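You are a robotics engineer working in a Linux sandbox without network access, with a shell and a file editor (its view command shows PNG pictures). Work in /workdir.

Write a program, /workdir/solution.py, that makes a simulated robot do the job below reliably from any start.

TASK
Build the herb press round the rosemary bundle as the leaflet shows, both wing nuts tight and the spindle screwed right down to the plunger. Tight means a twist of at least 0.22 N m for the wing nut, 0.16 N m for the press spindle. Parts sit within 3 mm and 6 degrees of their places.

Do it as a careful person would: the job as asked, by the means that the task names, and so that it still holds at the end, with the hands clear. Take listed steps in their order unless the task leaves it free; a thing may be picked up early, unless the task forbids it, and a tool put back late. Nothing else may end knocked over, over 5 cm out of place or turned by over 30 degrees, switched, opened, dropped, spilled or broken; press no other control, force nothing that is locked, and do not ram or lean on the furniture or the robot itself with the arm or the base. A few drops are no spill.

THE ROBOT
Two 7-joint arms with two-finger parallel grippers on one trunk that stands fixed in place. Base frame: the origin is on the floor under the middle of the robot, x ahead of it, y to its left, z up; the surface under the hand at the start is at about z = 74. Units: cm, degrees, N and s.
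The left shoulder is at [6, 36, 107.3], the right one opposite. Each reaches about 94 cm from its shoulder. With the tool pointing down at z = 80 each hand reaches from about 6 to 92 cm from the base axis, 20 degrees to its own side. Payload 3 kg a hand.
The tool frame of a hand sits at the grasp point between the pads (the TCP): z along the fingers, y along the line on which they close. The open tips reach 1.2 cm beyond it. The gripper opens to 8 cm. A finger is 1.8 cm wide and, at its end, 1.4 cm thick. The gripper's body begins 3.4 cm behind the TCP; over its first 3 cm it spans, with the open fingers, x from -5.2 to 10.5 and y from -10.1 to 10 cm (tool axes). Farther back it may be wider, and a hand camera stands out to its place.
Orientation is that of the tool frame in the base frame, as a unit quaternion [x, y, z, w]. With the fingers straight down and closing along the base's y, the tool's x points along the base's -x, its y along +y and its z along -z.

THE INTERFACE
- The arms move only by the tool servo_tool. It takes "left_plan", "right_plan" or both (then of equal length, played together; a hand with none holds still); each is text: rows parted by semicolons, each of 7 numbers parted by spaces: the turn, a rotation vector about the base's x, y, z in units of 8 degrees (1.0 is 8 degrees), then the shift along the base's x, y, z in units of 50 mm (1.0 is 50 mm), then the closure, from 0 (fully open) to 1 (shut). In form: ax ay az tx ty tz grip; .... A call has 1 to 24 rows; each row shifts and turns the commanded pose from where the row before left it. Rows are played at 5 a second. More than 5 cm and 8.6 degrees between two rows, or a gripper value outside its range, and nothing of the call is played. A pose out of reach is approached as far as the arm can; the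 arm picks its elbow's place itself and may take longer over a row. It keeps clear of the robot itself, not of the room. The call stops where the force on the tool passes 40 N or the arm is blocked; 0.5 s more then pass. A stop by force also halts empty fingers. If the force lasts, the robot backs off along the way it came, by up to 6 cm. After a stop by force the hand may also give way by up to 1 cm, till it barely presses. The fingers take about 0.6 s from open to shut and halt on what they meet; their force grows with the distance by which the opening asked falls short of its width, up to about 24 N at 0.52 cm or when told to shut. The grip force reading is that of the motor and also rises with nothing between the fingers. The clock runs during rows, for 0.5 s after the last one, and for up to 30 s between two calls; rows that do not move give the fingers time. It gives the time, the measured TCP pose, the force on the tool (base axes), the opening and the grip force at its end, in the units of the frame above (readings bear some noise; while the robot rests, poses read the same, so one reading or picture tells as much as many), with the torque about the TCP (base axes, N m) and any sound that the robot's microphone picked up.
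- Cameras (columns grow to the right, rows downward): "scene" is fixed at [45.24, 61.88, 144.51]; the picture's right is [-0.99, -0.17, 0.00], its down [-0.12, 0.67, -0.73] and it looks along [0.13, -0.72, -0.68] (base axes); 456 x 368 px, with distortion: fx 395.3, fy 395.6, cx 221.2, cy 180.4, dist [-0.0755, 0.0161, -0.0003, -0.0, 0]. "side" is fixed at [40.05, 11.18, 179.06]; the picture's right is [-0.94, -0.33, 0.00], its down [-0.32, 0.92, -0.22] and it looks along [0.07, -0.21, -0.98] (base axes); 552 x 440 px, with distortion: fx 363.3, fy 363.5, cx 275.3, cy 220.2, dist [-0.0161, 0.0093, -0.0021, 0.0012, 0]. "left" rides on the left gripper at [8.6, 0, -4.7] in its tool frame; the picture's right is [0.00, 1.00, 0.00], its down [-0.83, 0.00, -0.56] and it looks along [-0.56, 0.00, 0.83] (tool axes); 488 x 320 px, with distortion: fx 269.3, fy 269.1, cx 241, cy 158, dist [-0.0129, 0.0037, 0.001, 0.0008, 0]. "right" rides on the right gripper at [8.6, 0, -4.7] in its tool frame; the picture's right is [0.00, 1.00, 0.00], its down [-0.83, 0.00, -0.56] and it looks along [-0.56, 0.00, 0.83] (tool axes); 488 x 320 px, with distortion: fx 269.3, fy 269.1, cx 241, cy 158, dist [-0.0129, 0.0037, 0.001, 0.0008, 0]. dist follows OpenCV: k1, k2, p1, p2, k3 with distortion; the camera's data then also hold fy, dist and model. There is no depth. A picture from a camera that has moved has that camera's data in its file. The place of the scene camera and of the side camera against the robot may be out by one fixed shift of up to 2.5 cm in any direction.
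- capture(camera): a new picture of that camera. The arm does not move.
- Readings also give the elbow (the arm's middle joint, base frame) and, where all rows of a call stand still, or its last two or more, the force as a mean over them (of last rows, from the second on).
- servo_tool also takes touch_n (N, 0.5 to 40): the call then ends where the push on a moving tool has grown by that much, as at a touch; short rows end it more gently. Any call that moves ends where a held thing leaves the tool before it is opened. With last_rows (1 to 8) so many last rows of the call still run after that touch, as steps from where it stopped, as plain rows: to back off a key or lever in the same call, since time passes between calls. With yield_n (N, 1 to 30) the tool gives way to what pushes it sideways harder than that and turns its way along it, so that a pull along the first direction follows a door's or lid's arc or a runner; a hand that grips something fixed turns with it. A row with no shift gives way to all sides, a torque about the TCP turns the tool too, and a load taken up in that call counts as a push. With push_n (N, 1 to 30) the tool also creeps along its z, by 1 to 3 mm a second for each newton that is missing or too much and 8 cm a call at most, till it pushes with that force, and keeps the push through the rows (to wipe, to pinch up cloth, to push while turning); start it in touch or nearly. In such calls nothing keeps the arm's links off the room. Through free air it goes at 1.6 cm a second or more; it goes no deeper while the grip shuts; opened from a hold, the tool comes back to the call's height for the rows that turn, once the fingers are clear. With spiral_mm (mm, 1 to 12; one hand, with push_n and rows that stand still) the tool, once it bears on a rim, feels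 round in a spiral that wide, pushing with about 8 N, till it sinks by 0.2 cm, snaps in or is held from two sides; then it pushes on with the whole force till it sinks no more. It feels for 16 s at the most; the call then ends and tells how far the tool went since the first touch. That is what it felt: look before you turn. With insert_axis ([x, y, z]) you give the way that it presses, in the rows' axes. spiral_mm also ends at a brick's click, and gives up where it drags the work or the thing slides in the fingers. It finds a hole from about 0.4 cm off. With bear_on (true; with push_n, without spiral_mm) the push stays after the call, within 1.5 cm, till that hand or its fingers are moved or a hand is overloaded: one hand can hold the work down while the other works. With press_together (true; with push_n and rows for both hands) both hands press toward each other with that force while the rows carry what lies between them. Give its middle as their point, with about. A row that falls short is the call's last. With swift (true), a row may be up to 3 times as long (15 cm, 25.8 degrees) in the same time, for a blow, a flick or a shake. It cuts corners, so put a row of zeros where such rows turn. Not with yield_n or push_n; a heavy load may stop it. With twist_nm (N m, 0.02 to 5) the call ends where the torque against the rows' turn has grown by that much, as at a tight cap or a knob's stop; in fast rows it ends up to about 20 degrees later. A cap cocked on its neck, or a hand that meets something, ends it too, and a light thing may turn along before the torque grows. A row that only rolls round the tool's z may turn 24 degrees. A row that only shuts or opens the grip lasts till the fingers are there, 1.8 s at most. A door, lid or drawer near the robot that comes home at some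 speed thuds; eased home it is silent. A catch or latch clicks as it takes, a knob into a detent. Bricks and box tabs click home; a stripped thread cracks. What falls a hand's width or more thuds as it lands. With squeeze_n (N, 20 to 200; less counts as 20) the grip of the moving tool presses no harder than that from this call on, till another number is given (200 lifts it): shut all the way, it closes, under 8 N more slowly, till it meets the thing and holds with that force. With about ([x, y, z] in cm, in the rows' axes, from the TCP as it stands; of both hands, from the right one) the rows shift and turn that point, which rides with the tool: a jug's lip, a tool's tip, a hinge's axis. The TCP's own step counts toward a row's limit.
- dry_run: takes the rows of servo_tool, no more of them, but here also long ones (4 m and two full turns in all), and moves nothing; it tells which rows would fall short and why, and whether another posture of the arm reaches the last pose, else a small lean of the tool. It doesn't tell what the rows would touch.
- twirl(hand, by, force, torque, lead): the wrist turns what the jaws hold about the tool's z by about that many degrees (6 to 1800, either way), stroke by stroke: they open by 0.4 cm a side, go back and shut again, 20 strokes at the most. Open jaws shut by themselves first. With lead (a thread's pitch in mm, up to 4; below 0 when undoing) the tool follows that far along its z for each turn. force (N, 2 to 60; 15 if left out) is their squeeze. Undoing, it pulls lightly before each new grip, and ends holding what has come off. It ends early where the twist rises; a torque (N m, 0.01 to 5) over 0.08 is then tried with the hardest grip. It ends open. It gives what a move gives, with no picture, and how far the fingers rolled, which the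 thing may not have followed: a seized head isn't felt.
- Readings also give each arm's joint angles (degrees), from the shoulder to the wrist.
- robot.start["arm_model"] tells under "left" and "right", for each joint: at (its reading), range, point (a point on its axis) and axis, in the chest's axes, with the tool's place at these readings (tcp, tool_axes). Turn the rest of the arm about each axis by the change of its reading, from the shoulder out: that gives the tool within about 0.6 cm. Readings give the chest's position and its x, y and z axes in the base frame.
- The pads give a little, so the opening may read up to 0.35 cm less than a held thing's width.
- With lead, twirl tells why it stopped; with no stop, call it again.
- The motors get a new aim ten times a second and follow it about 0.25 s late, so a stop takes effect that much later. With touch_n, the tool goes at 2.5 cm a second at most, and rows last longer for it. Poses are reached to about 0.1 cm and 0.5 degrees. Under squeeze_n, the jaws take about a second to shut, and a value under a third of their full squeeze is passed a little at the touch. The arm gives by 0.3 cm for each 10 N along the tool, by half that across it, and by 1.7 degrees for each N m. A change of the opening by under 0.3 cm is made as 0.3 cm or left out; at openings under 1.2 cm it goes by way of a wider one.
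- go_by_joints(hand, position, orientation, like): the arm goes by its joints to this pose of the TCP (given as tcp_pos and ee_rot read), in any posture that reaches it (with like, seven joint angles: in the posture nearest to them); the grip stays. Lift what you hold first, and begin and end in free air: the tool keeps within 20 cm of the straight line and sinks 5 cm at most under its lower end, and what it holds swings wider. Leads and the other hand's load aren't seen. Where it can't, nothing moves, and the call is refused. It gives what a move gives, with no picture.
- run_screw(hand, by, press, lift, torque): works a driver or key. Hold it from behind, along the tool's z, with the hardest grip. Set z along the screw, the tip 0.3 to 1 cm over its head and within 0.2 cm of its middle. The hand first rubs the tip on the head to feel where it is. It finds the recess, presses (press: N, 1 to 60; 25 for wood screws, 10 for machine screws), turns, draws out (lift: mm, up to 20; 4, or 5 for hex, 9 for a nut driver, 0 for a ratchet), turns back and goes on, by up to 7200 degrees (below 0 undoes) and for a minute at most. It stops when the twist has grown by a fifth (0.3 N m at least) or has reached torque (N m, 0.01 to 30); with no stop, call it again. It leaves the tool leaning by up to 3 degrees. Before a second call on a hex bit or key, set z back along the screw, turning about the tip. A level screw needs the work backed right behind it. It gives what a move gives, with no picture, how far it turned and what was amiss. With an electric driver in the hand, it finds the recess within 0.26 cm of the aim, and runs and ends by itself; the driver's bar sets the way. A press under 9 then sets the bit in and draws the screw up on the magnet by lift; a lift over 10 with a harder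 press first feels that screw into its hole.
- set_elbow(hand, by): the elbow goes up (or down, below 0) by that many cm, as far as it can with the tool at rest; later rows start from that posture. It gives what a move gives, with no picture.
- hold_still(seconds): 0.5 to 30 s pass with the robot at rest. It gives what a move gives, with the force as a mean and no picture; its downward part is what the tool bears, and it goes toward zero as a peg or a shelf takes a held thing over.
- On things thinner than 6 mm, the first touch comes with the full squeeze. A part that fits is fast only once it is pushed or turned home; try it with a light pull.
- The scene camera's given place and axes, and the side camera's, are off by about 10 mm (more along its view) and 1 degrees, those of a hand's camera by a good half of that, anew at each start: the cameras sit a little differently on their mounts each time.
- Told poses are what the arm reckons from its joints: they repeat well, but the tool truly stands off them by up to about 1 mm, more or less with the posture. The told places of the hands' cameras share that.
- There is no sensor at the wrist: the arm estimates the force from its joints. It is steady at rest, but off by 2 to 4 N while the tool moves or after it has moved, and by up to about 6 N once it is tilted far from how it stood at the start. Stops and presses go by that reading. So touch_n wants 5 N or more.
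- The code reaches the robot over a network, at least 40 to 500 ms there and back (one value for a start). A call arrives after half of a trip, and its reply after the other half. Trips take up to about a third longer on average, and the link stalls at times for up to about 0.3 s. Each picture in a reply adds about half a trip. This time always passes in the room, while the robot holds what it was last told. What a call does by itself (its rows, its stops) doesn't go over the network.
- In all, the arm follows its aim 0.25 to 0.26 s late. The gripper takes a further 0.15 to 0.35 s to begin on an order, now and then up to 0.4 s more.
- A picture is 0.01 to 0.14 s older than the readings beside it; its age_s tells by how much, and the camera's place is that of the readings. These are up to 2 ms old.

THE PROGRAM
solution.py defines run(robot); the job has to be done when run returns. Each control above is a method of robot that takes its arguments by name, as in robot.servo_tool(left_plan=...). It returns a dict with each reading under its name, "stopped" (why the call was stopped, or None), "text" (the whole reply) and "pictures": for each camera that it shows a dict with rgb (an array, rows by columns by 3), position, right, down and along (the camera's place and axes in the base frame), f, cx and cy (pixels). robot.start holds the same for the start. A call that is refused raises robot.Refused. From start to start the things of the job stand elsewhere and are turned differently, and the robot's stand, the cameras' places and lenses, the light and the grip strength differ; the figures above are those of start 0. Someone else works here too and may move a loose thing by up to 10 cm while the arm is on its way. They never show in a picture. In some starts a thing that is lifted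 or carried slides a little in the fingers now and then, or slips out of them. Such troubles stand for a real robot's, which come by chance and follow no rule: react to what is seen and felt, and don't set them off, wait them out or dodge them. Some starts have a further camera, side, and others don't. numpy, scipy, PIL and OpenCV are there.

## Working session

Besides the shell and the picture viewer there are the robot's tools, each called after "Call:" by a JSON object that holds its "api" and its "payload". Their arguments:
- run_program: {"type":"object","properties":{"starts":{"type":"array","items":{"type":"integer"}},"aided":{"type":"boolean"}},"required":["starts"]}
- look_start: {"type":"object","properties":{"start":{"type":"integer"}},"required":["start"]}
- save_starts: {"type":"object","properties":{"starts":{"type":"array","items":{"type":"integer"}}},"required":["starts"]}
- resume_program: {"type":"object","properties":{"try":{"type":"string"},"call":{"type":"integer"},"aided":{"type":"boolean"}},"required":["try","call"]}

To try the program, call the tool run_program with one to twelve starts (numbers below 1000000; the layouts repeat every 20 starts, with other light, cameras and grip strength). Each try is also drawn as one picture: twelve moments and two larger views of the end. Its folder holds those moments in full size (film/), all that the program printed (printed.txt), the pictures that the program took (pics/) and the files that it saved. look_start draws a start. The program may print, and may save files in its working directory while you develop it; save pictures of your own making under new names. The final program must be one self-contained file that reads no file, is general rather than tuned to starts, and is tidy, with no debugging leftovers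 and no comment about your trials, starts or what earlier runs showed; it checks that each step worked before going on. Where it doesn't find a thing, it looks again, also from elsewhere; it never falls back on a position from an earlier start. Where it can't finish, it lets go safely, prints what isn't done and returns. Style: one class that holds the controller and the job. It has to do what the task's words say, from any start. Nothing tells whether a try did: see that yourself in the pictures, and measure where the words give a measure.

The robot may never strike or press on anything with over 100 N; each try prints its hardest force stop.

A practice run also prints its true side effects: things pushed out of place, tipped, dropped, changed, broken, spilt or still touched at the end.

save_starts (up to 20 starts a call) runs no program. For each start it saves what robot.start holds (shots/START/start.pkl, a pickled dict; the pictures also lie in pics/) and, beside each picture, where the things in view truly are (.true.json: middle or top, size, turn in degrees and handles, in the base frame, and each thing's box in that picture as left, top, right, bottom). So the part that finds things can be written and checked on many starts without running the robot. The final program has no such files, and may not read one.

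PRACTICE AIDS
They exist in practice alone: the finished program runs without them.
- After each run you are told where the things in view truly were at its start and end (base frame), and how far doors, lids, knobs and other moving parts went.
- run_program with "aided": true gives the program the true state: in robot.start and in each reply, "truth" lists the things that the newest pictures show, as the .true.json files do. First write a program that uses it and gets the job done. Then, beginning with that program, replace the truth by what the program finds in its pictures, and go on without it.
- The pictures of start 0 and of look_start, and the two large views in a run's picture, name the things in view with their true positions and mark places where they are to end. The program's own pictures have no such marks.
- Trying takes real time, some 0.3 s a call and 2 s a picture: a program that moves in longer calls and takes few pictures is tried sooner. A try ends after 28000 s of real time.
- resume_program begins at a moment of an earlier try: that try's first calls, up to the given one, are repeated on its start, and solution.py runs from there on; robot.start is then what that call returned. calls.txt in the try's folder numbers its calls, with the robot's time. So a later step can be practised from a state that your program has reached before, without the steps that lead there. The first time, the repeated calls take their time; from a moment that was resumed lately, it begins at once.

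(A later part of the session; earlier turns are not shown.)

```bash
cd /workdir && cat src/38_plan.py
```

```text
SIDE = {"left": 1, "right": -1}
SHOULDER = {hand: np.array([6, 36 * side, 107.3]) for hand, side in SIDE.items()}
REACH, ROLL = 71.5, 140
TIP_ROUNDING = 0.3
HAND_BOXES = np.array([[(-2.1, -10.2, -10.3), (2.1, 10.2, -3.4)], [(-5.2, -1.8, -8.3), (-2.1, 1.8, -4.5)],
                       [(2.1, -1.6, -10.3), (11, 1.6, -4.5)], [(-3, -6, -10.3), (3, 6, -7)],
                       [(-4.4, -4.4, -16), (4.4, 4.4, -10.3)], [(-3.6, -9, -16), (3.6, 9, -10.3)], [(-6, -6, -27), (6, 6, -16)]])
ARM_BOXES = np.array([[(-5, -4.6, -4.6), (12.5, 4.6, 4.6)], [(-4, -4, -28), (11, 4, -4.6)]])
BOX_CORNERS = grid((0, 0, 0), (1, 1, 1), 1)


def wrist_roll(hand, tool):
    """About how far the last joint stands from the middle of its range, and the yaw that belongs to this reading."""
    lean, yaw = swing_twist(tool)
    azimuth = bearing(tool[:3, 3] - SHOULDER[hand])
    middle = azimuth - 45 * SIDE[hand] - 0.7 * lean @ heading(azimuth)
    return wrap(yaw - middle), middle + wrap(yaw - middle)


def outward(hand, tool):
    """The level line from the shoulder to the tool."""
    return (tool[:3, 3] - SHOULDER[hand]) * [1, 1, 0]


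def wrist_pose(hand, tool):
    """About where the wrist is while the elbow is up, with z along the forearm and x to the side on which that bulges."""
    forearm, axis = unit(unit(outward(hand, tool)) - 0.7 * Z), tool[:3, 2]
    ahead = unit(forearm - axis * (forearm @ axis))
    return frame(tool[:3, 3] - 20.7 * axis - 8.8 * ahead, forearm, SIDE[hand] * np.cross(axis, ahead))


def stretch(hand, tool):
    return np.linalg.norm(wrist_pose(hand, tool)[:3, 3] - SHOULDER[hand])


def leg(hand, start, goal, step=4.5, turn=8.0, count=1):
    """The poses from a start to a goal, in even steps, that keep the wrist's roll within its range."""
    ends = np.array([[*tool[:3, 3], *swing_twist(tool)[0], wrist_roll(hand, tool)[1]] for tool in (start, goal)])
    change = ends[1] - ends[0]
    count = max(count, np.linalg.norm(change[:3]) / step, (np.linalg.norm(change[3:6]) + abs(change[6])) / turn)
    return [pose(v[:3], v[3:6]) @ hand_down((0, 0, 0), v[6]) for v in np.linspace(*ends, int(np.ceil(count)) + 1)[1:]]


def route(hand, stops, *steps):
    return [tool for start, goal in zip(stops, stops[1:]) for tool in leg(hand, start, goal, *steps)]


def plan_text(poses, closures):
    """The rows that lead from each pose to the next, with one closure for all or one for each."""
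    rows = [[*turn_between(a, b) / 8, *(b[:3, 3] - a[:3, 3]) / 5, closure]
            for a, b, closure in zip(poses, poses[1:], np.broadcast_to(closures, len(poses) - 1))]
    return ";".join(" ".join(f"{value:.5f}" for value in row) for row in rows)


def camera_pose(eye, target, right=None):
    """The tool's pose with its camera at a point and looking at another."""
    along = unit(np.subtract(target, eye))
    return frame(eye, along, np.cross(Z, along) if right is None else right) @ inverse(CAMERA)


def way_out(tool):
    """The direction in which fingers slide off what they held: upward, or backward if the tool lies flat."""
    across = tool[:3, 1]
    return unit(Z - across * across[2]) if tool[2, 2] < -0.5 else unit(0.1 * Z - tool[:3, 2])


def gaps(boxes, at, scene):
    """How near boxes at a pose come to each thing of a scene, and last to the ground."""
    corners = apply(at, (boxes[:, :1] + BOX_CORNERS * (boxes[:, 1:] - boxes[:, :1])).reshape(-1, 3))
    near = ((scene.points > corners.min(axis=0) - 3) & (scene.points < corners.max(axis=0) + 3)).all(axis=1)
    beyond = np.abs(apply(inverse(at), scene.points[near])[:, None] - boxes.mean(axis=1)) - (boxes[:, 1] - boxes[:, 0]) / 2
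    out = np.full(scene.owners[-1] + 1, 3.0)
    np.minimum.at(out, scene.owners[near], np.linalg.norm(np.maximum(beyond, 0), axis=2).min(axis=1))
    return np.append(out, (corners[:, 2] - ground(corners, scene.floors)).min())


def pose_cost(hand, tool, opening, scene):
    """How awkward a pose is for a hand, and the way out of it; infinite where it is out of reach or touches."""
    ends, line = (tool, shifted(tool, 7 * way_out(tool))), outward(hand, tool)
    roll, reach = wrist_roll(hand, tool)[0], max(stretch(hand, end) for end in ends)
    forward = swing_twist(tool)[0] @ np.cross(unit(line), Z)
    if abs(roll) > ROLL or reach > REACH or tool[2, 2] > 0.1 or forward > max(np.linalg.norm(line) - 35, 25):
        return np.inf
    arm = min(gaps(ARM_BOXES, wrist_pose(hand, end), scene).min() for end in ends)
    if arm < 1:
        return np.inf
    cost = 0.5 * (roll / ROLL) ** 4 + max(forward - 15, 0) / 15 + 3 - arm
    cost += np.interp(reach, (66, 68, 70, REACH), (0, 0.1, 0.4, 4))
    cost += 10 * sum(apart(snag, tool) < 10 and angle_between(snag[:3, 2], tool[:3, 2]) < 15 for snag in scene.snags)
    for boxes, least, ample in ((HAND_BOXES, 0.4, 2.5), (finger_boxes(opening), 0.02, 0.9)):
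        gap = gaps(boxes, tool, scene)
        if gap.min() > least:
            shifts = [out * way_out(tool) + up * Z for out, up in ((1.2, 0), (2.5, 0), (5, 0), (7, 2.5), (7, 7), (7, 11))]
            gap = np.min([gap] + [gaps(boxes, shifted(tool, shift), scene) for shift in shifts], axis=0)
        if gap.min() <= least:
            return np.inf
        cost += (ample * np.maximum(1 - gap[:-1] / ample, 0) ** 2 + 4 * np.maximum(least + 0.33 - gap[:-1], 0)).sum()
    return cost


def grips(at, opening, widths, leans, yaws=range(0, 360, 15), cost=0.0, nudge=np.eye(4), low=False, rough=False):
    """Ways to take a part: the tool at a point of it, leaning about the line of closing, at any of the yaws about its axis.

    A low grip is made slowly, with the fingertips at the ground; after a rough one the part is put down and taken anew.
    """
    return [Record(tool=pose(at, Y * lean) @ hand_down((0, 0, 0)) @ nudge, opening=opening, widths=widths, yaws=yaws,
                   lean=lean, cost=cost + abs(lean) / 50, low=low, rough=rough, level=False) for lean in leans]


def snatches(openings, widths, above, low=False):
    """Rough grips for a part that is hard to get at: a little above its middle, from any side, however it lies."""
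    return [changed(grip, level=True) for opening in openings for grip in
            grips(Z * above, opening, widths, (0, 21, -21, 32, -32, 45, -45), cost=6, low=low, rough=True)]


def flips(part):
    """The turns that leave a part as it is: a lying one with two like ends may be raised by either."""
    alike = part.kind in ("tube", "bundle", "sleeve") and part.pose[2, 2] < 0.7
    return [turned(np.eye(4), X * angle, part.middle) for angle in BOTH_WAYS[:1 + alike]]


def grip_frame(part):
    """The part's pose; if it lies, it is rolled about its axis till its y axis is level."""
    axis = part.pose[:3, 2]
    return part.pose if axis[2] > 0.7 else frame(part.pose[:3, 3], axis, Z)


def grip_pose(part, grip, yaw, floors):
    """The tool's pose for a grip; for a low grip the fingertips are brought down to what the part lies on."""
    tool = (pose(centre(part)) if grip.level else grip_frame(part)) @ pose(turn=Z * yaw) @ grip.tool
    if grip.low:
        tips = apply(tool, [(x, y * (grip.opening / 2 + 1.42), 1.2) for x in (-0.9, 0.9) for y in (-1, 1)])
        lowest, level = apply(part.pose, part.cloud)[:, 2].min(), ground(tips, floors)
        level = level if lowest < TABLE + 2 else lowest + 0.1
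        tool = shifted(tool, Z * min(0.03 - (tips[:, 2] - level).min(), 1.1))
    return tool


BOTH_WAYS = (0, 180)
SLIGHT = (0, 12, -12, 24, -24)
STEEP = (40, -40, 55, -55, 70, -70, 90, -90)
RAISING_GRIPS = {"tube": grips((0, 0, 4.6), 7.6, (4.5, 5.2), (70,), (0,))[0],
                 "bundle": grips((0, 0, 3.9), 6.8, (3.5, 4.3), (70,), (0,))[0],
                 "nut": grips((0, 0, 1.2), 5.6, (1.3, 4.2), (70,), (0,), low=True)[0],
                 "sleeve": grips((0, 0, 8), 4.6, (1.5, 2.1), (90,), (0,), low=True)[0],
                 "spindle": grips((0, 0, 4.6), 3.6, (0.7, 1.25), (75,), (0,), nudge=pose(-Z * 0.5))[0]}
GRIPS = {
    "base": [grip for flip in BOTH_WAYS for grip in
             grips((0, 5.5, 2.87), 2.0, (0.4, 1.0), SLIGHT, [*range(-30, 31, 15), *range(150, 211, 15)],
                   nudge=pose(turn=Z * flip))],
    "pan": [grip for flip in BOTH_WAYS for grip in grips((0, 4.95, 2.2), 2.6, (0.12, 0.8), SLIGHT, nudge=pose(turn=Z * flip))],
    "disc": grips((0, 0, 2.2), 7.8, (5.5, 6.2), SLIGHT[:3]) + grips((0, 0, 2.6), 7.8, (5.5, 6.2), SLIGHT[1:], cost=0.3),
    "tube": grips((0, 0, 4.6), 7.6, (4.5, 5.2), SLIGHT + STEEP) + snatches((6.0, 7.2), (4.4, 7.0), 0.6),
    "bundle": grips((0, 0, 3.9), 6.8, (3.5, 4.3), SLIGHT + STEEP) + snatches((5.0, 6.2), (3.4, 6.0), 0.6),
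    "plunger": grips((0, 0, 2.6), 4.8, (1.4, 2.0), SLIGHT) + grips((0, 0, 2.7), 4.0, (1.4, 2.0), STEEP)
    + grips((0, 0, 2.6), 4.0, (1.4, 2.0), (-70, 90, -90, 105), BOTH_WAYS, low=True, rough=True)
    + snatches((5.2, 6.4), (1.4, 5.0), 0.4)
    + [grip for skew in (-90, 90) for grip in
       grips((0, 0, 0.4), 2.2, (0.5, 1.1), (90,), range(-30, 31, 15), 6, pose(-Z * 2.3, Z * skew), rough=True)],
    "sleeve": grips((0, 0, 9.2), 4.6, (1.5, 2.1), SLIGHT)
    + [grip for height in (8, 9.5, 6.5) for opening in (4.6, 3.0) for grip in
       grips((0, 0, height), opening, (1.5, 2.1), (70, -70, 90, -90), (0, 180, 30, -30, 150, 210),
             abs(height - 8) / 3 + (4.6 - opening) / 3, low=True)],
    "crossbar": grips((0, 0, 1.4), 6.0, (2.9, 3.4), SLIGHT[:3], BOTH_WAYS)
    + grips((0, 0, 1.8), 4.4, (2.9, 3.4), SLIGHT[:3], BOTH_WAYS, cost=1)
    + [grip for roll in (15, -15, 30, -30) for grip in
       grips((0, 0, 1.0), 5.0, (1.2, 3.8), SLIGHT[:3], BOTH_WAYS, 2 + abs(roll) / 30, pose(turn=X * roll), low=True, rough=True)],
    "nut": grips((0, 0, 1.55), 4.0, (1.3, 1.85), (0,), BOTH_WAYS)
    + grips((0, 0, 1.3), 5.0, (0.2, 4.2), SLIGHT, range(0, 360, 30), 2.5, low=True, rough=True)
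    + [RAISING_GRIPS["nut"]] + grips((0, 0, 1.4), 5.6, (1.3, 4.2), (90, -90, 106, -106, 123, -123), BOTH_WAYS, low=True)
    + [grip for skew in (0, -20, 20, -45, 45, -70, 70, -90, 90) for aside in (0, -0.5, 0.5) for grip in
       grips((0, 0, 1.2), 5.2 - abs(skew) / 75, (0.2, 4.2), (90, -90, 123, -123), BOTH_WAYS, 2 + (skew / 25) ** 2 + abs(aside),
             pose(X * aside, Z * skew), low=True, rough=True)]
    + snatches((3.6, 5.0), (1.3, 4.2), 0.2, low=True),
    "spindle": grips((0, 0, 7.6), 6.6, (3.7, 4.7), (0,), range(0, 360, 60))
    + [grip for height in (4.6, 3.6, 2.6) for opening in (3.6, 2.2) for back in (0, 0.5) for side in (1, -1) for grip in
       grips((0, 0, height), opening, (0.7, 1.25), (75 * side, 90 * side), (90 - 90 * side,),
             (4.6 - height) / 4 + (3.6 - opening) / 5 + back, pose(-Z * back), rough=side < 0)]
    + grips((0, 0, 7.4), 6.0, (3.7, 4.7), (90, -90, 75, -75), BOTH_WAYS, 2, pose(-Z * 0.3), rough=True)
    + [grip for skew in (-90, 90) for grip in
       grips((0, 0, 7.4), 3.0, (1.2, 2.0), (90, -90), BOTH_WAYS, 2, pose(-Z * 1.9, Z * skew), rough=True)]
    + grips((0, 0, 1.0), 2.4, (0.7, 1.25), (75, -75), BOTH_WAYS, 3, low=True, rough=True),
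}


def place(mate, at, entry=0.0, drop=0.0, opening=None, yaws=range(0, 360, 15), snug=True, stance=np.eye(4), thread=None):
    """A place on another part. The first touch may come `entry` above it, and the part is let go `drop` above it."""
    return Record(mate=mate, offset=pose(at), entry=entry, drop=drop, opening=opening, yaws=yaws, snug=snug, stance=stance,
                  thread=thread, hands=HANDS)


def goal_pose(target, yaw=0.0, above=0.0):
    return target.mate.pose @ target.offset @ pose(Z * above, Z * yaw) @ target.stance


NUT_THREAD = Record(pitch=0.14, depth=0.8, flats=180, opening=5.2, torque=0.22)
SPINDLE_THREAD = Record(pitch=0.5, depth=2.5, flats=60, opening=5.8, torque=0.16)
ORDER = ("pan", "disc", "tube", "bundle", "plunger", "sleeve", "sleeve", "crossbar", "nut", "nut", "spindle")
BOARD_LOADS = {"left board": ("pan", "disc", "bundle", "plunger", "tube"),
               "right board": ("sleeve", "sleeve", "crossbar", "spindle", "nut", "nut")}
TAPS = 0.15 * np.array([0 * X, X, -X, Y, -Y])
PARKED = {hand: hand_down([45, 48 * side, 104]) for hand, side in SIDE.items()}
WORK_AREA = ((38, -62), (92, 58))
SURVEY = [((44, 26, 112), (64, 28), None), ((58, 50, 108), (66, 28), None), ((72, 44, 113), (74, 36), -Y),
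          ((76, 22, 113), (74, 16), -Y), ((66, 22, 104), (68, -2), None), ((44, 16, 108), (64, 0), None),
          ((56, 8, 108), (70, 30), None)]
SURVEY_ORDER = {"left": (0, 1, 2, 3, 4, 5, 6), "right": (6, 5, 4, 1, 2, 3, 0)}
```

```bash
cd /workdir && sed -n 1,420p src/40_press.py
```

```text
class HerbPress:
    """Finds the parts with the hand cameras and builds the press with both arms."""

    def __init__(self, robot):
        self.robot, self.now = robot, robot.start
        self.aim = {hand: self.measured(hand) for hand in HANDS}
        self.closure = {hand: 0.0 for hand in HANDS}
        self.bias, self.mounts, self.white = {}, {}, {}
        self.parts, self.load, self.working = [], None, None
        self.setbacks, self.snags, self.misses, self.undone = Counter(), [], [], list(ORDER)

    # Moving

    def call(self, control, **arguments):
        reply = getattr(self.robot, control)(**arguments)
        self.now = {**self.now, **reply}
        return reply

    def measured(self, hand):
        return pose(self.now[f"{hand}_tcp_pos"], Rotation.from_quat(self.now[f"{hand}_ee_rot"]).as_matrix())

    def width(self, hand):
        return self.now[f"{hand}_gripper_width"]

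    def snagged(self):
        """Tells whether the arm has met something in the last call."""
        return "leant on" in self.now["text"] or "was blocked" in self.now["text"]

    def play(self, paths, **options):
        """Leads each hand along its poses; tells whether all got to their ends."""
        paths = {hand: [self.aim[hand], *path] for hand, path in paths.items()}
        arrived = True
        for first in range(0, max(map(len, paths.values())) - 1, 24):
            plans = {f"{hand}_plan": plan_text(path[first:first + 25], self.closure[hand]) for hand, path in paths.items()}
            if self.call("servo_tool", **plans, **options)["stopped"] or self.snagged():
                arrived = False
                break
        if self.snagged():
            self.snags += [path[-1] for path in paths.values()]
        if self.parts and (self.snagged() or "passed its limit" in self.now["text"]):
            self.part("base").score = 0
        for hand, path in paths.items():
            seen = self.measured(hand)
            arrived = arrived and apart(seen, path[-1]) < 0.5
            arrived = arrived and np.linalg.norm(turn_between(seen, path[-1])) < 3
            self.aim[hand] = path[-1] if arrived else seen
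        return arrived

    def move(self, hand, goal, step=4.5, **options):
        return self.play({hand: leg(hand, self.aim[hand], goal, step)}, **options)

    def back_off(self, hand, by=7.0, **options):
        start = self.aim[hand]
        near, far = (shifted(start, out * way_out(start)) for out in (min(by, 3), by))
        return self.play({hand: leg(hand, start, near, 1.0) + leg(hand, near, far, 2.5)}, **options)

    def set_jaws(self, hand, *openings, **options):
        """Leads the fingers through the openings, one after the other."""
        closures = 1 - np.array(openings) / 8
        self.closure[hand] = closures[-1]
        self.call("servo_tool", **{f"{hand}_plan": plan_text([self.aim[hand]] * (len(closures) + 1), closures)}, **options)

    def room(self, hand, tool, scene):
        """How far the hand at a pose, with its forearm and its load, stays from everything."""
        fingers = finger_boxes(8 * (1 - self.closure[hand]))
        shapes = [(np.vstack([HAND_BOXES, fingers]), tool), (ARM_BOXES, wrist_pose(hand, tool))]
        if self.load and self.load.hand == hand:
            shapes.append((self.load.part.boxes, tool @ self.load.held))
        return min(gaps(boxes, at, scene).min() for boxes, at in shapes)

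    def lift_elbow(self, hand):
        """Brings an elbow that has swung aside back up, so that the forearm comes from above."""
        aside = np.cross(unit(outward(hand, self.aim[hand])), self.now[f"{hand}_elbow"] - SHOULDER[hand])[2]
        if abs(aside) > 10 and leaning(self.aim[hand]) < 30:
            with suppress(self.robot.Refused):
                self.call("set_elbow", hand=hand, by=15)

    def travel(self, hand, goal):
        """Goes up, across and down to a pose, no higher than it takes to clear everything.

        A flat pose is reached by way of an upright one, so that the wrist bends the way that keeps it high.
        """
        self.lift_elbow(hand)
        start, scene = self.aim[hand], self.scene()
        bends = leaning(goal) > 45 and angle_between(start[:3, 2], goal[:3, 2]) > 12
        lowest = max(start[2, 3], goal[2, 3], 88 * bends)
        for height in np.arange(lowest, max(lowest, 108) + 1, 2.0):
            stops = [shifted(tool, Z * (height - tool[2, 3])) for tool in (start, goal)]
            if bends:
                stops.insert(1, hand_down(stops[0][:3, 3], np.mean([wrist_roll(hand, stop)[1] for stop in stops])))
            if all(self.room(hand, tool, scene) > 2.4 for tool in route(hand, stops, 2.5, 12)):
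                break
        path = leg(hand, start, stops[0], 3) + route(hand, stops)
        if bends:
            if not self.play({hand: path}) or self.now[f"{hand}_joint angles"][5] < 10:
                self.snags.append(goal)
                return False
            path = []
        path += leg(hand, stops[-1], goal, 2.5)
        return self.play({hand: path}) or (not self.now["stopped"] and not self.snagged() and self.move(hand, goal))

    def take_turn(self, hand):
        """Lets one hand work while the other waits at its side of the table."""
        for other in HANDS:
            if other != hand and self.working in (other, None):
                self.travel(other, PARKED[other])
        self.working = hand

    def in_reach(self, hand, *tools):
        """Asks the robot whether the hand can go through the poses."""
        self.take_turn(hand)
        path = [self.aim[hand]]
        for tool in tools:
            path += leg(hand, path[-1], tool, 25, 50)
        reply = self.robot.dry_run(**{f"{hand}_plan": plan_text(path[:25], self.closure[hand])})
        return "fall short" not in reply["text"]

    # Seeing

    def part(self, kind):
        return next(part for part in self.parts if part.kind == kind)

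    def others(self, *parts):
        return [other for other in self.parts if all(other is not part for part in parts)]

    def loose(self):
        return [part for part in self.others(self.load and self.load.part) if part.kind in ORDER and not part.mate]

    def floors(self):
        return [part for part in self.parts if part.kind in FLOORS]

    def scene(self, *left_out):
        """Points on all that a hand may not touch."""
        parts = self.others(*left_out, self.load and self.load.part)
        clouds = [apply(part.pose, part.cloud) for part in parts]
        return Record(points=np.vstack(clouds), owners=np.repeat(np.arange(len(clouds)), [len(cloud) for cloud in clouds]),
                      floors=[part for part in parts if part.kind in FLOORS], snags=self.snags)

    def snap(self, hand):
        return make_view(self.call("capture", camera=hand)["pictures"][hand], hand, self.width(hand))

    def correct(self, view):
        view.tool = shifted(view.tool, -self.bias[view.hand])
        view.eye = view.tool @ self.mounts[view.hand]
        describe(view, self.white[view.hand])
        return view

    def look(self, hand):
        """A picture from where the hand stands. The right board is followed in it, and a part that has gone is missed."""
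        view = self.correct(self.snap(hand))
        self.aim[hand] = view.tool
        if self.load and self.load.hand == hand:
            self.load.part.pose = view.tool @ self.load.held
        board = self.part("right board")
        trial = changed(board)
        if fit_pose(trial, [view], (0.08, 0.08, 1e-3, 1e-3, 1e-3, 0.3), self.others(board)) > 0.35:
            board.pose = trial.pose
        for part in self.loose():
            others, points = self.others(part), apply(part.pose, part.cloud[thinned(len(part.cloud), 60)])
            near = np.linalg.norm(centre(part) - view.eye[:3, 3]) < 45
            if part.score > FAIR and near and in_sight(view, points, others).mean() > 0.6:
                part.score *= rate(changed(part), [view], (0.3, 0.3, 0.2, 3, 3, 5), others, reaches=(3, 2, 1)) > MISSING
        return view

    def survey(self, take):
        """Pictures of the whole work area from many sides, by both hands at once."""
        self.closure, self.working = dict.fromkeys(HANDS, 0.0), None
        for hand in HANDS:
            self.move(hand, shifted(self.aim[hand], Z * max(100 - self.aim[hand][2, 3], 0)))
        stops = [{hand: hand_down([50, 30 * SIDE[hand], 106]) for hand in HANDS}]
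        for numbers in zip(*SURVEY_ORDER.values()):
            stops.append({})
            for hand, (eye, target, right) in zip(HANDS, (SURVEY[k] for k in numbers)):
                mirror = np.array([1, SIDE[hand], 1])
                stops[-1][hand] = camera_pose(eye * mirror, [*target, TABLE] * mirror, right)
        views = []
        for stop in stops:
            count = max(len(leg(hand, self.aim[hand], stop[hand])) for hand in HANDS)
            self.play({hand: leg(hand, self.aim[hand], stop[hand], count=count) for hand in HANDS})
            views += [take(hand) for hand in HANDS]
        return views

    def first_look(self):
        """Calibrates the hand cameras and finds all parts."""
        offsets = {hand: [] for hand in HANDS}

        def take(hand):
            view = self.snap(hand)
            offsets[hand].append(view.tool[:3, 3] - self.measured(hand)[:3, 3])
            return view

        views, clouds = self.survey(take), []
        for hand in HANDS:
            own = [view for view in views if view.hand == hand]
            self.bias[hand] = np.mean(offsets[hand], axis=0)
            self.mounts[hand], cloud = calibrate(own)
            self.white[hand] = table_white(own)
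            clouds.append(cloud - self.bias[hand])
        views = [self.correct(view) for view in views]
        areas = {"base": ((46, -24), (88, 24)), "left board": ((44, 4), (86, 50)), "right board": ((44, -54), (86, -8))}
        for kind, area in areas.items():
            self.parts.append(search(kind, views, area, self.parts, tries=3 if kind == "base" else 2)[0])
        self.part("right board").pose = right_way_round(self.part("right board"), views)
        fit_mounts(self.parts, views, self.mounts)
        self.parts.append(find_leaflet(np.vstack(clouds), centre(self.part("base"))[0] + 14))
        for board, kinds in BOARD_LOADS.items():
            middle = centre(self.part(board))[:2]
            for kind in kinds:
                self.parts.append(search(kind, views, (middle - 18, middle + 18), self.parts)[0])
        fit_mounts([part for part in self.parts if part.views and part.score > 0.6], views, self.mounts)
        for part in self.others(self.part("leaflet")):
            self.set_upright(part)
            part.score = min(part.score, SURE - 0.01) if part.kind == "nut" else part.score

    def set_upright(self, part, height=None):
        """Takes a part that stands nearly upright to stand quite so, at a height if that is known, and fits it anew."""
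        height = TABLE if part.kind in FLOORS else height
        if angle_between(part.pose[:3, 2], Z) < 4.5:
            foot = centre(part) - Z * part.middle[2]
            foot[2] = foot[2] if height is None else height
            part.pose = shifted(frame(foot, Z, part.pose[:3, 0]), -part.pose[:3, :2] @ part.middle[:2])
            slack = (0.3, 0.3, 0.3 if height is None else 1e-3, 1e-3, 1e-3, 3)
            fit_pose(part, part.views, slack, self.others(part), reaches=(1.5, 1, 1))

    def look_round(self, point, distance):
        """Pictures of a point from three sides."""
        hand = min(HANDS, key=lambda h: np.linalg.norm(point - SHOULDER[h]) - 12 * (h == self.working))
        self.take_turn(hand)
        self.closure[hand] = 0.0
        azimuth, scene, views = bearing(point - SHOULDER[hand]), self.scene(), []
        for side in (-60, 0, 60):
            options = []
            for further, rise, aside in grid((0, 0, 0), (2, 2, 2), 1).astype(int):
                slope, way = np.radians((52, 40, 64)[rise]), heading(azimuth + side + (0, -20, 20)[aside])
                tool = camera_pose(point + (distance + 6 * further) * (Z * np.sin(slope) - way * np.cos(slope)), point)
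                options.append((pose_cost(hand, tool, 8, scene) + further + 0.2 * (rise + aside), tool))
            cost, tool = min(options, key=lambda option: option[0])
            if np.isfinite(cost) and self.travel(hand, tool):
                views.append(self.look(hand))
        return views

    def look_closer(self, part, others):
        """A copy of the part at the pose that suits close pictures of its place best."""
        middle = centre(part)
        views = self.look_round(middle, 14 + 2.2 * part.radius)
        self.follow_press(views)
        points, floor = self.scene(part).points, ground(middle[None], self.floors())[0]
        top = points[np.linalg.norm(points[:, :2] - middle[:2], axis=1) < 2.5, 2].max(initial=floor)
        span, step = (2.4, 0.6) if part.radius > 2.6 else (1.5, 0.5)
        spots = grid([*(middle[:2] - span), TABLE], [*(middle[:2] + span), min(top, middle[2] + 2) + 0.5], step)

        def best_of(turns):
            choices = [(turn, np.vstack([middle, spots - Z * ((part.cloud - part.middle) @ turn[2]).min()])) for turn in turns]
            return best_fit(part, choices, views, others, count=4 if part.radius > 2.6 else 12)

        best = best_of([part.pose[:3, :3], *STANCES[part.kind].all])
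        if best.score < 0.95 and part.kind in ORDER:
            odd = best_of(ODD_STANCES)
            best = odd if odd.score > max(SURE, best.score + 0.1) else best
        if part.kind in ("sleeve", "crossbar"):
            slides = np.outer(np.arange(-7, 7.1, 0.25), best.pose[:3, np.ptp(part.cloud, axis=0).argmax()])
            along = best_fit(part, [(best.pose[:3, :3], centre(best) + slides)], views, others)
            best = max(best, along, key=lambda trial: trial.score)
        return changed(best, views=views, score=best.score * (1 if len(views) > 1 else 0.6))

    def find(self, part, enough=FAIR):
        """Looks for a part from close by, then in the surroundings, then on the whole table; tells whether it is found."""
        others, middle = self.others(part), np.array([*centre(part)[:2], TABLE + 2])
        best = self.look_closer(part, others)
        for wide in (False, True, True):
            if best.score > enough:
                break
            views = self.survey(self.look) if wide else self.look_round(middle, 36)
            area = WORK_AREA if wide else (middle[:2] - 14, middle[:2] + 14)
            for guess in search(part.kind, views, area, others)[:4]:
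                if best.score <= enough and guess.score > 0.3:
                    best = max(best, self.look_closer(guess, others), key=lambda trial: trial.score)
        if best.score > LIKELY:
            part.pose, part.views, part.score = best.pose, best.views, 1.0
            self.set_upright(part)
        return best.score > LIKELY

    def clear_doubts(self):
        """Finds the press and the loose parts anew where their places are in doubt."""
        base = self.part("base")
        if base.score < FAIR:
            self.follow_press(self.look_round(base.pose[:3, 3] + 4 * Z, 30))
        for part in [base, *self.loose()]:
            if part.score < FAIR and not self.find(part):
                part.score = FAIR

    def confirm(self, part, view, least=LIKELY):
        """Fits a part to a new view and its earlier ones; tells whether the new view shows it.

        One view can't tell height from distance, so a part that was put in its place keeps its height and its tilt.
        """
        free = bool(part.views) and not part.mate
        slack = (0.3, 0.3, 0.2, 3, 3, 5) if free else (0.15, 0.15, 1e-3, 1e-3, 1e-3, 5)
        trial, others = changed(part, views=[view] + part.views[:3]), self.others(part)
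        fit_pose(trial, trial.views, slack, others)
        if rate(changed(trial), [view], np.multiply(slack, 0.2), others, reaches=(1.5, 1)) < least:
            return False
        part.pose = trial.pose
        if free:
            part.views = trial.views
            self.set_upright(part)
        return True

    def follow_press(self, views):
        """Follows the base, and with it all that is mounted, in views from near by; if it has gone, it is looked for there."""
        base = self.part("base")
        members = [base] + [part for part in self.parts if part.mate]
        press, others = joined(members), self.others(*members)
        if base.score >= FAIR:
            views = [view for view in views if np.linalg.norm(view.eye[:3, 3] - centre(press)) < 32]
        if sum(len(visible_edges(view, press, others)[0]) for view in views) < 80:
            return
        share = max(fit_pose(press, views, (0.1, 0.1, 1e-3, 1e-3, 1e-3, 0.6), others) for _ in range(2))
        if base.score < FAIR or share < 0.3:
            spots = centre(press) + grid((-10, -10, 0), (10, 10, 0), 0.5)
            choices = [(turn @ press.pose[:3, :3], spots) for turn in spun(3, 3, rolls=range(-24, 25, 3))]
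            press = best_fit(press, choices, views, others, (1, 1, 1e-3, 1e-3, 1e-3, 5))
            base.score = float(press.score > (LIKELY if len(views) > 1 else FAIR))
        if base.score >= FAIR:
            change = press.pose @ inverse(base.pose)
            for part in members:
                if np.linalg.norm(apply(change, centre(part)) - centre(part)) > 0.15:
                    part.views = list(views)
                part.pose = change @ part.pose

    def measure_load(self, view):
        """Finds how the part sits in the fingers, where it may have slid or swung; tells whether it is seen there."""
        part, anyhow = self.load.part, self.load.part.kind in ("nut", "crossbar") and self.load.grip.low
        best = slid(part, view, [0] if anyhow else np.arange(-1, 2.6, 0.25))
        free = changed(best)
        free.score = fit_pose(free, [view], LOOSE[anyhow], (), view.tool) / FULL_SHARE
        trials = [free] if max(best.score, free.score) > SURE else [free, swung(part, view, anyhow)]
        for trial in trials:
            if best.score < 1 and trial.score > best.score + 0.15 + 0.12 * np.linalg.norm(centre(trial) - centre(best)):
                best = trial
        moved = np.linalg.norm(apply(best.pose, part.cloud) - apply(part.pose, part.cloud), axis=1).max()
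        if best.score > LIKELY and moved > 0.22:
            part.pose, self.load.held = best.pose, inverse(view.tool) @ best.pose
        return best.score > LIKELY

    # Planning

    def pickups(self, part):
        """The ways to take a part, the best first."""
        scene, ways = self.scene(), []
        for flip, grip in product(flips(part), GRIPS[part.kind]):
            for yaw in grip.yaws:
                tool = grip_pose(changed(part, pose=part.pose @ flip), grip, yaw, scene.floors)
                cost = grip.cost + grip.low * leaning(tool) / 25 + self.setbacks[id(part), id(grip)]
                cost += sum((miss[:3, 1] @ tool[:3, 1]) ** 4 for miss in self.misses if apart(miss, tool) < 1.5)
                for hand in HANDS:
                    across = max(-SIDE[hand] * centre(part)[1] - 8, 0) / 4 + 0.3 * (hand != self.working)
                    ways.append(Record(hand=hand, grip=grip, flip=flip, yaw=yaw, tool=tool,
                                       cost=cost + across + pose_cost(hand, tool, grip.opening, scene)))
        return sorted((way for way in ways if np.isfinite(way.cost)), key=lambda way: way.cost)

    def placements(self, hand, held, opening, target, scene):
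        """The ways to bring a part, so held, to a place, the best first."""
        options, turning = [], target.thread is NUT_THREAD
        for yaw in target.yaws if hand in target.hands else ():
            tool = goal_pose(target, yaw, target.drop) @ inverse(held)
            roll, unwound = wrist_roll(hand, tool)
            if not turning or (roll > 40 and tool[2, 2] < -0.96):
                cost = pose_cost(hand, tool, target.opening or opening, scene)
                cost += abs(unwound - wrist_roll(hand, self.aim[hand])[1]) / 400
                if np.isfinite(cost) and stretch(hand, shifted(tool, Z * (target.entry + 1.5))) < REACH:
                    options.append(Record(cost=cost, yaw=yaw, tool=tool))
        return sorted(options, key=lambda way: way.cost)

    def plan(self, part, pickups, target):
        """The best pickup from which the part can go on to the place, or None."""
        scene, onward = self.scene(part), {}
        pickups = [way for way in pickups if not (target and way.grip.rough)]
        for way in pickups:
            key = (way.hand, id(way.grip))
            if key not in onward:
                held = inverse(way.tool) @ part.pose @ way.flip
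                onward[key] = self.placements(way.hand, held, way.grip.opening, target, scene) if target else [Record(cost=0)]
        ways = [(way, onward[way.hand, id(way.grip)]) for way in pickups if onward[way.hand, id(way.grip)]]
        for way, ends in sorted(ways, key=lambda pair: pair[0].cost + pair[1][0].cost)[:10]:
            if self.in_reach(way.hand, shifted(way.tool, 7 * way_out(way.tool)), way.tool):
                if not target or any(self.in_reach(way.hand, shifted(end.tool, 5 * Z), end.tool) for end in ends[:3]):
                    return way
        return None

    def stopovers(self, part, target):
        """Places where a part can be put to be taken anew: upright, or lying the right way for being raised.

        A nut is too small for a flat hand to stand it on a board, but it rights itself there from a slight tilt.
        """
        top, axis, like = GRIPS[part.kind][0], part.pose[:3, 2], part.pose
        if part.kind == "spindle":
            yield place(self.part("right board"), (8, 3, 3.0), entry=1.3)
        elif part.kind == "nut" and axis[2] < 0.7:
            like = frame((0, 0, 0), axis * [1, 1, 0], part.pose[:3, 0])
            yield from self.ledges(part)
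            for tilt in (22, 29):
                spots = self.clear_spots(part, pose(turn=-Y * tilt) @ inverse(grip_frame(part)) @ part.pose)
                yield from (changed(spot, hands=["right"]) for spot in spots[:4])
        elif part.kind != "sleeve":
            hands = [hand for hand in HANDS if self.placements(hand, inverse(top.tool), top.opening, target, self.scene(part))]
            upright = frame((0, 0, 0), Z, part.pose[:3, 0 if abs(part.pose[2, 0]) < 0.7 else 1])
            yield from self.handy(part, self.clear_spots(part, upright), top, hands or HANDS)
        yield from self.lying_spots(part, like)

    def ledges(self, nut):
        """The best of the places on the spindle's stand on which a flat hand can stand a nut."""
        held, scene, found = inverse(RAISING_GRIPS["nut"].tool), self.scene(nut), []
        spots = [place(self.part("right board"), at, entry=0.3, drop=0.3, opening=5.0, snug=False)
                 for at in product((7.3, 8.7), (2.3, 3.7), [4.3])]
        for spot in self.handy(nut, spots, GRIPS["nut"][0], ["right"]):
            found += [(way.cost, spot) for way in self.placements("right", held, 5.0, spot, scene)[:1]]
        found.sort(key=lambda pair: pair[0])
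```

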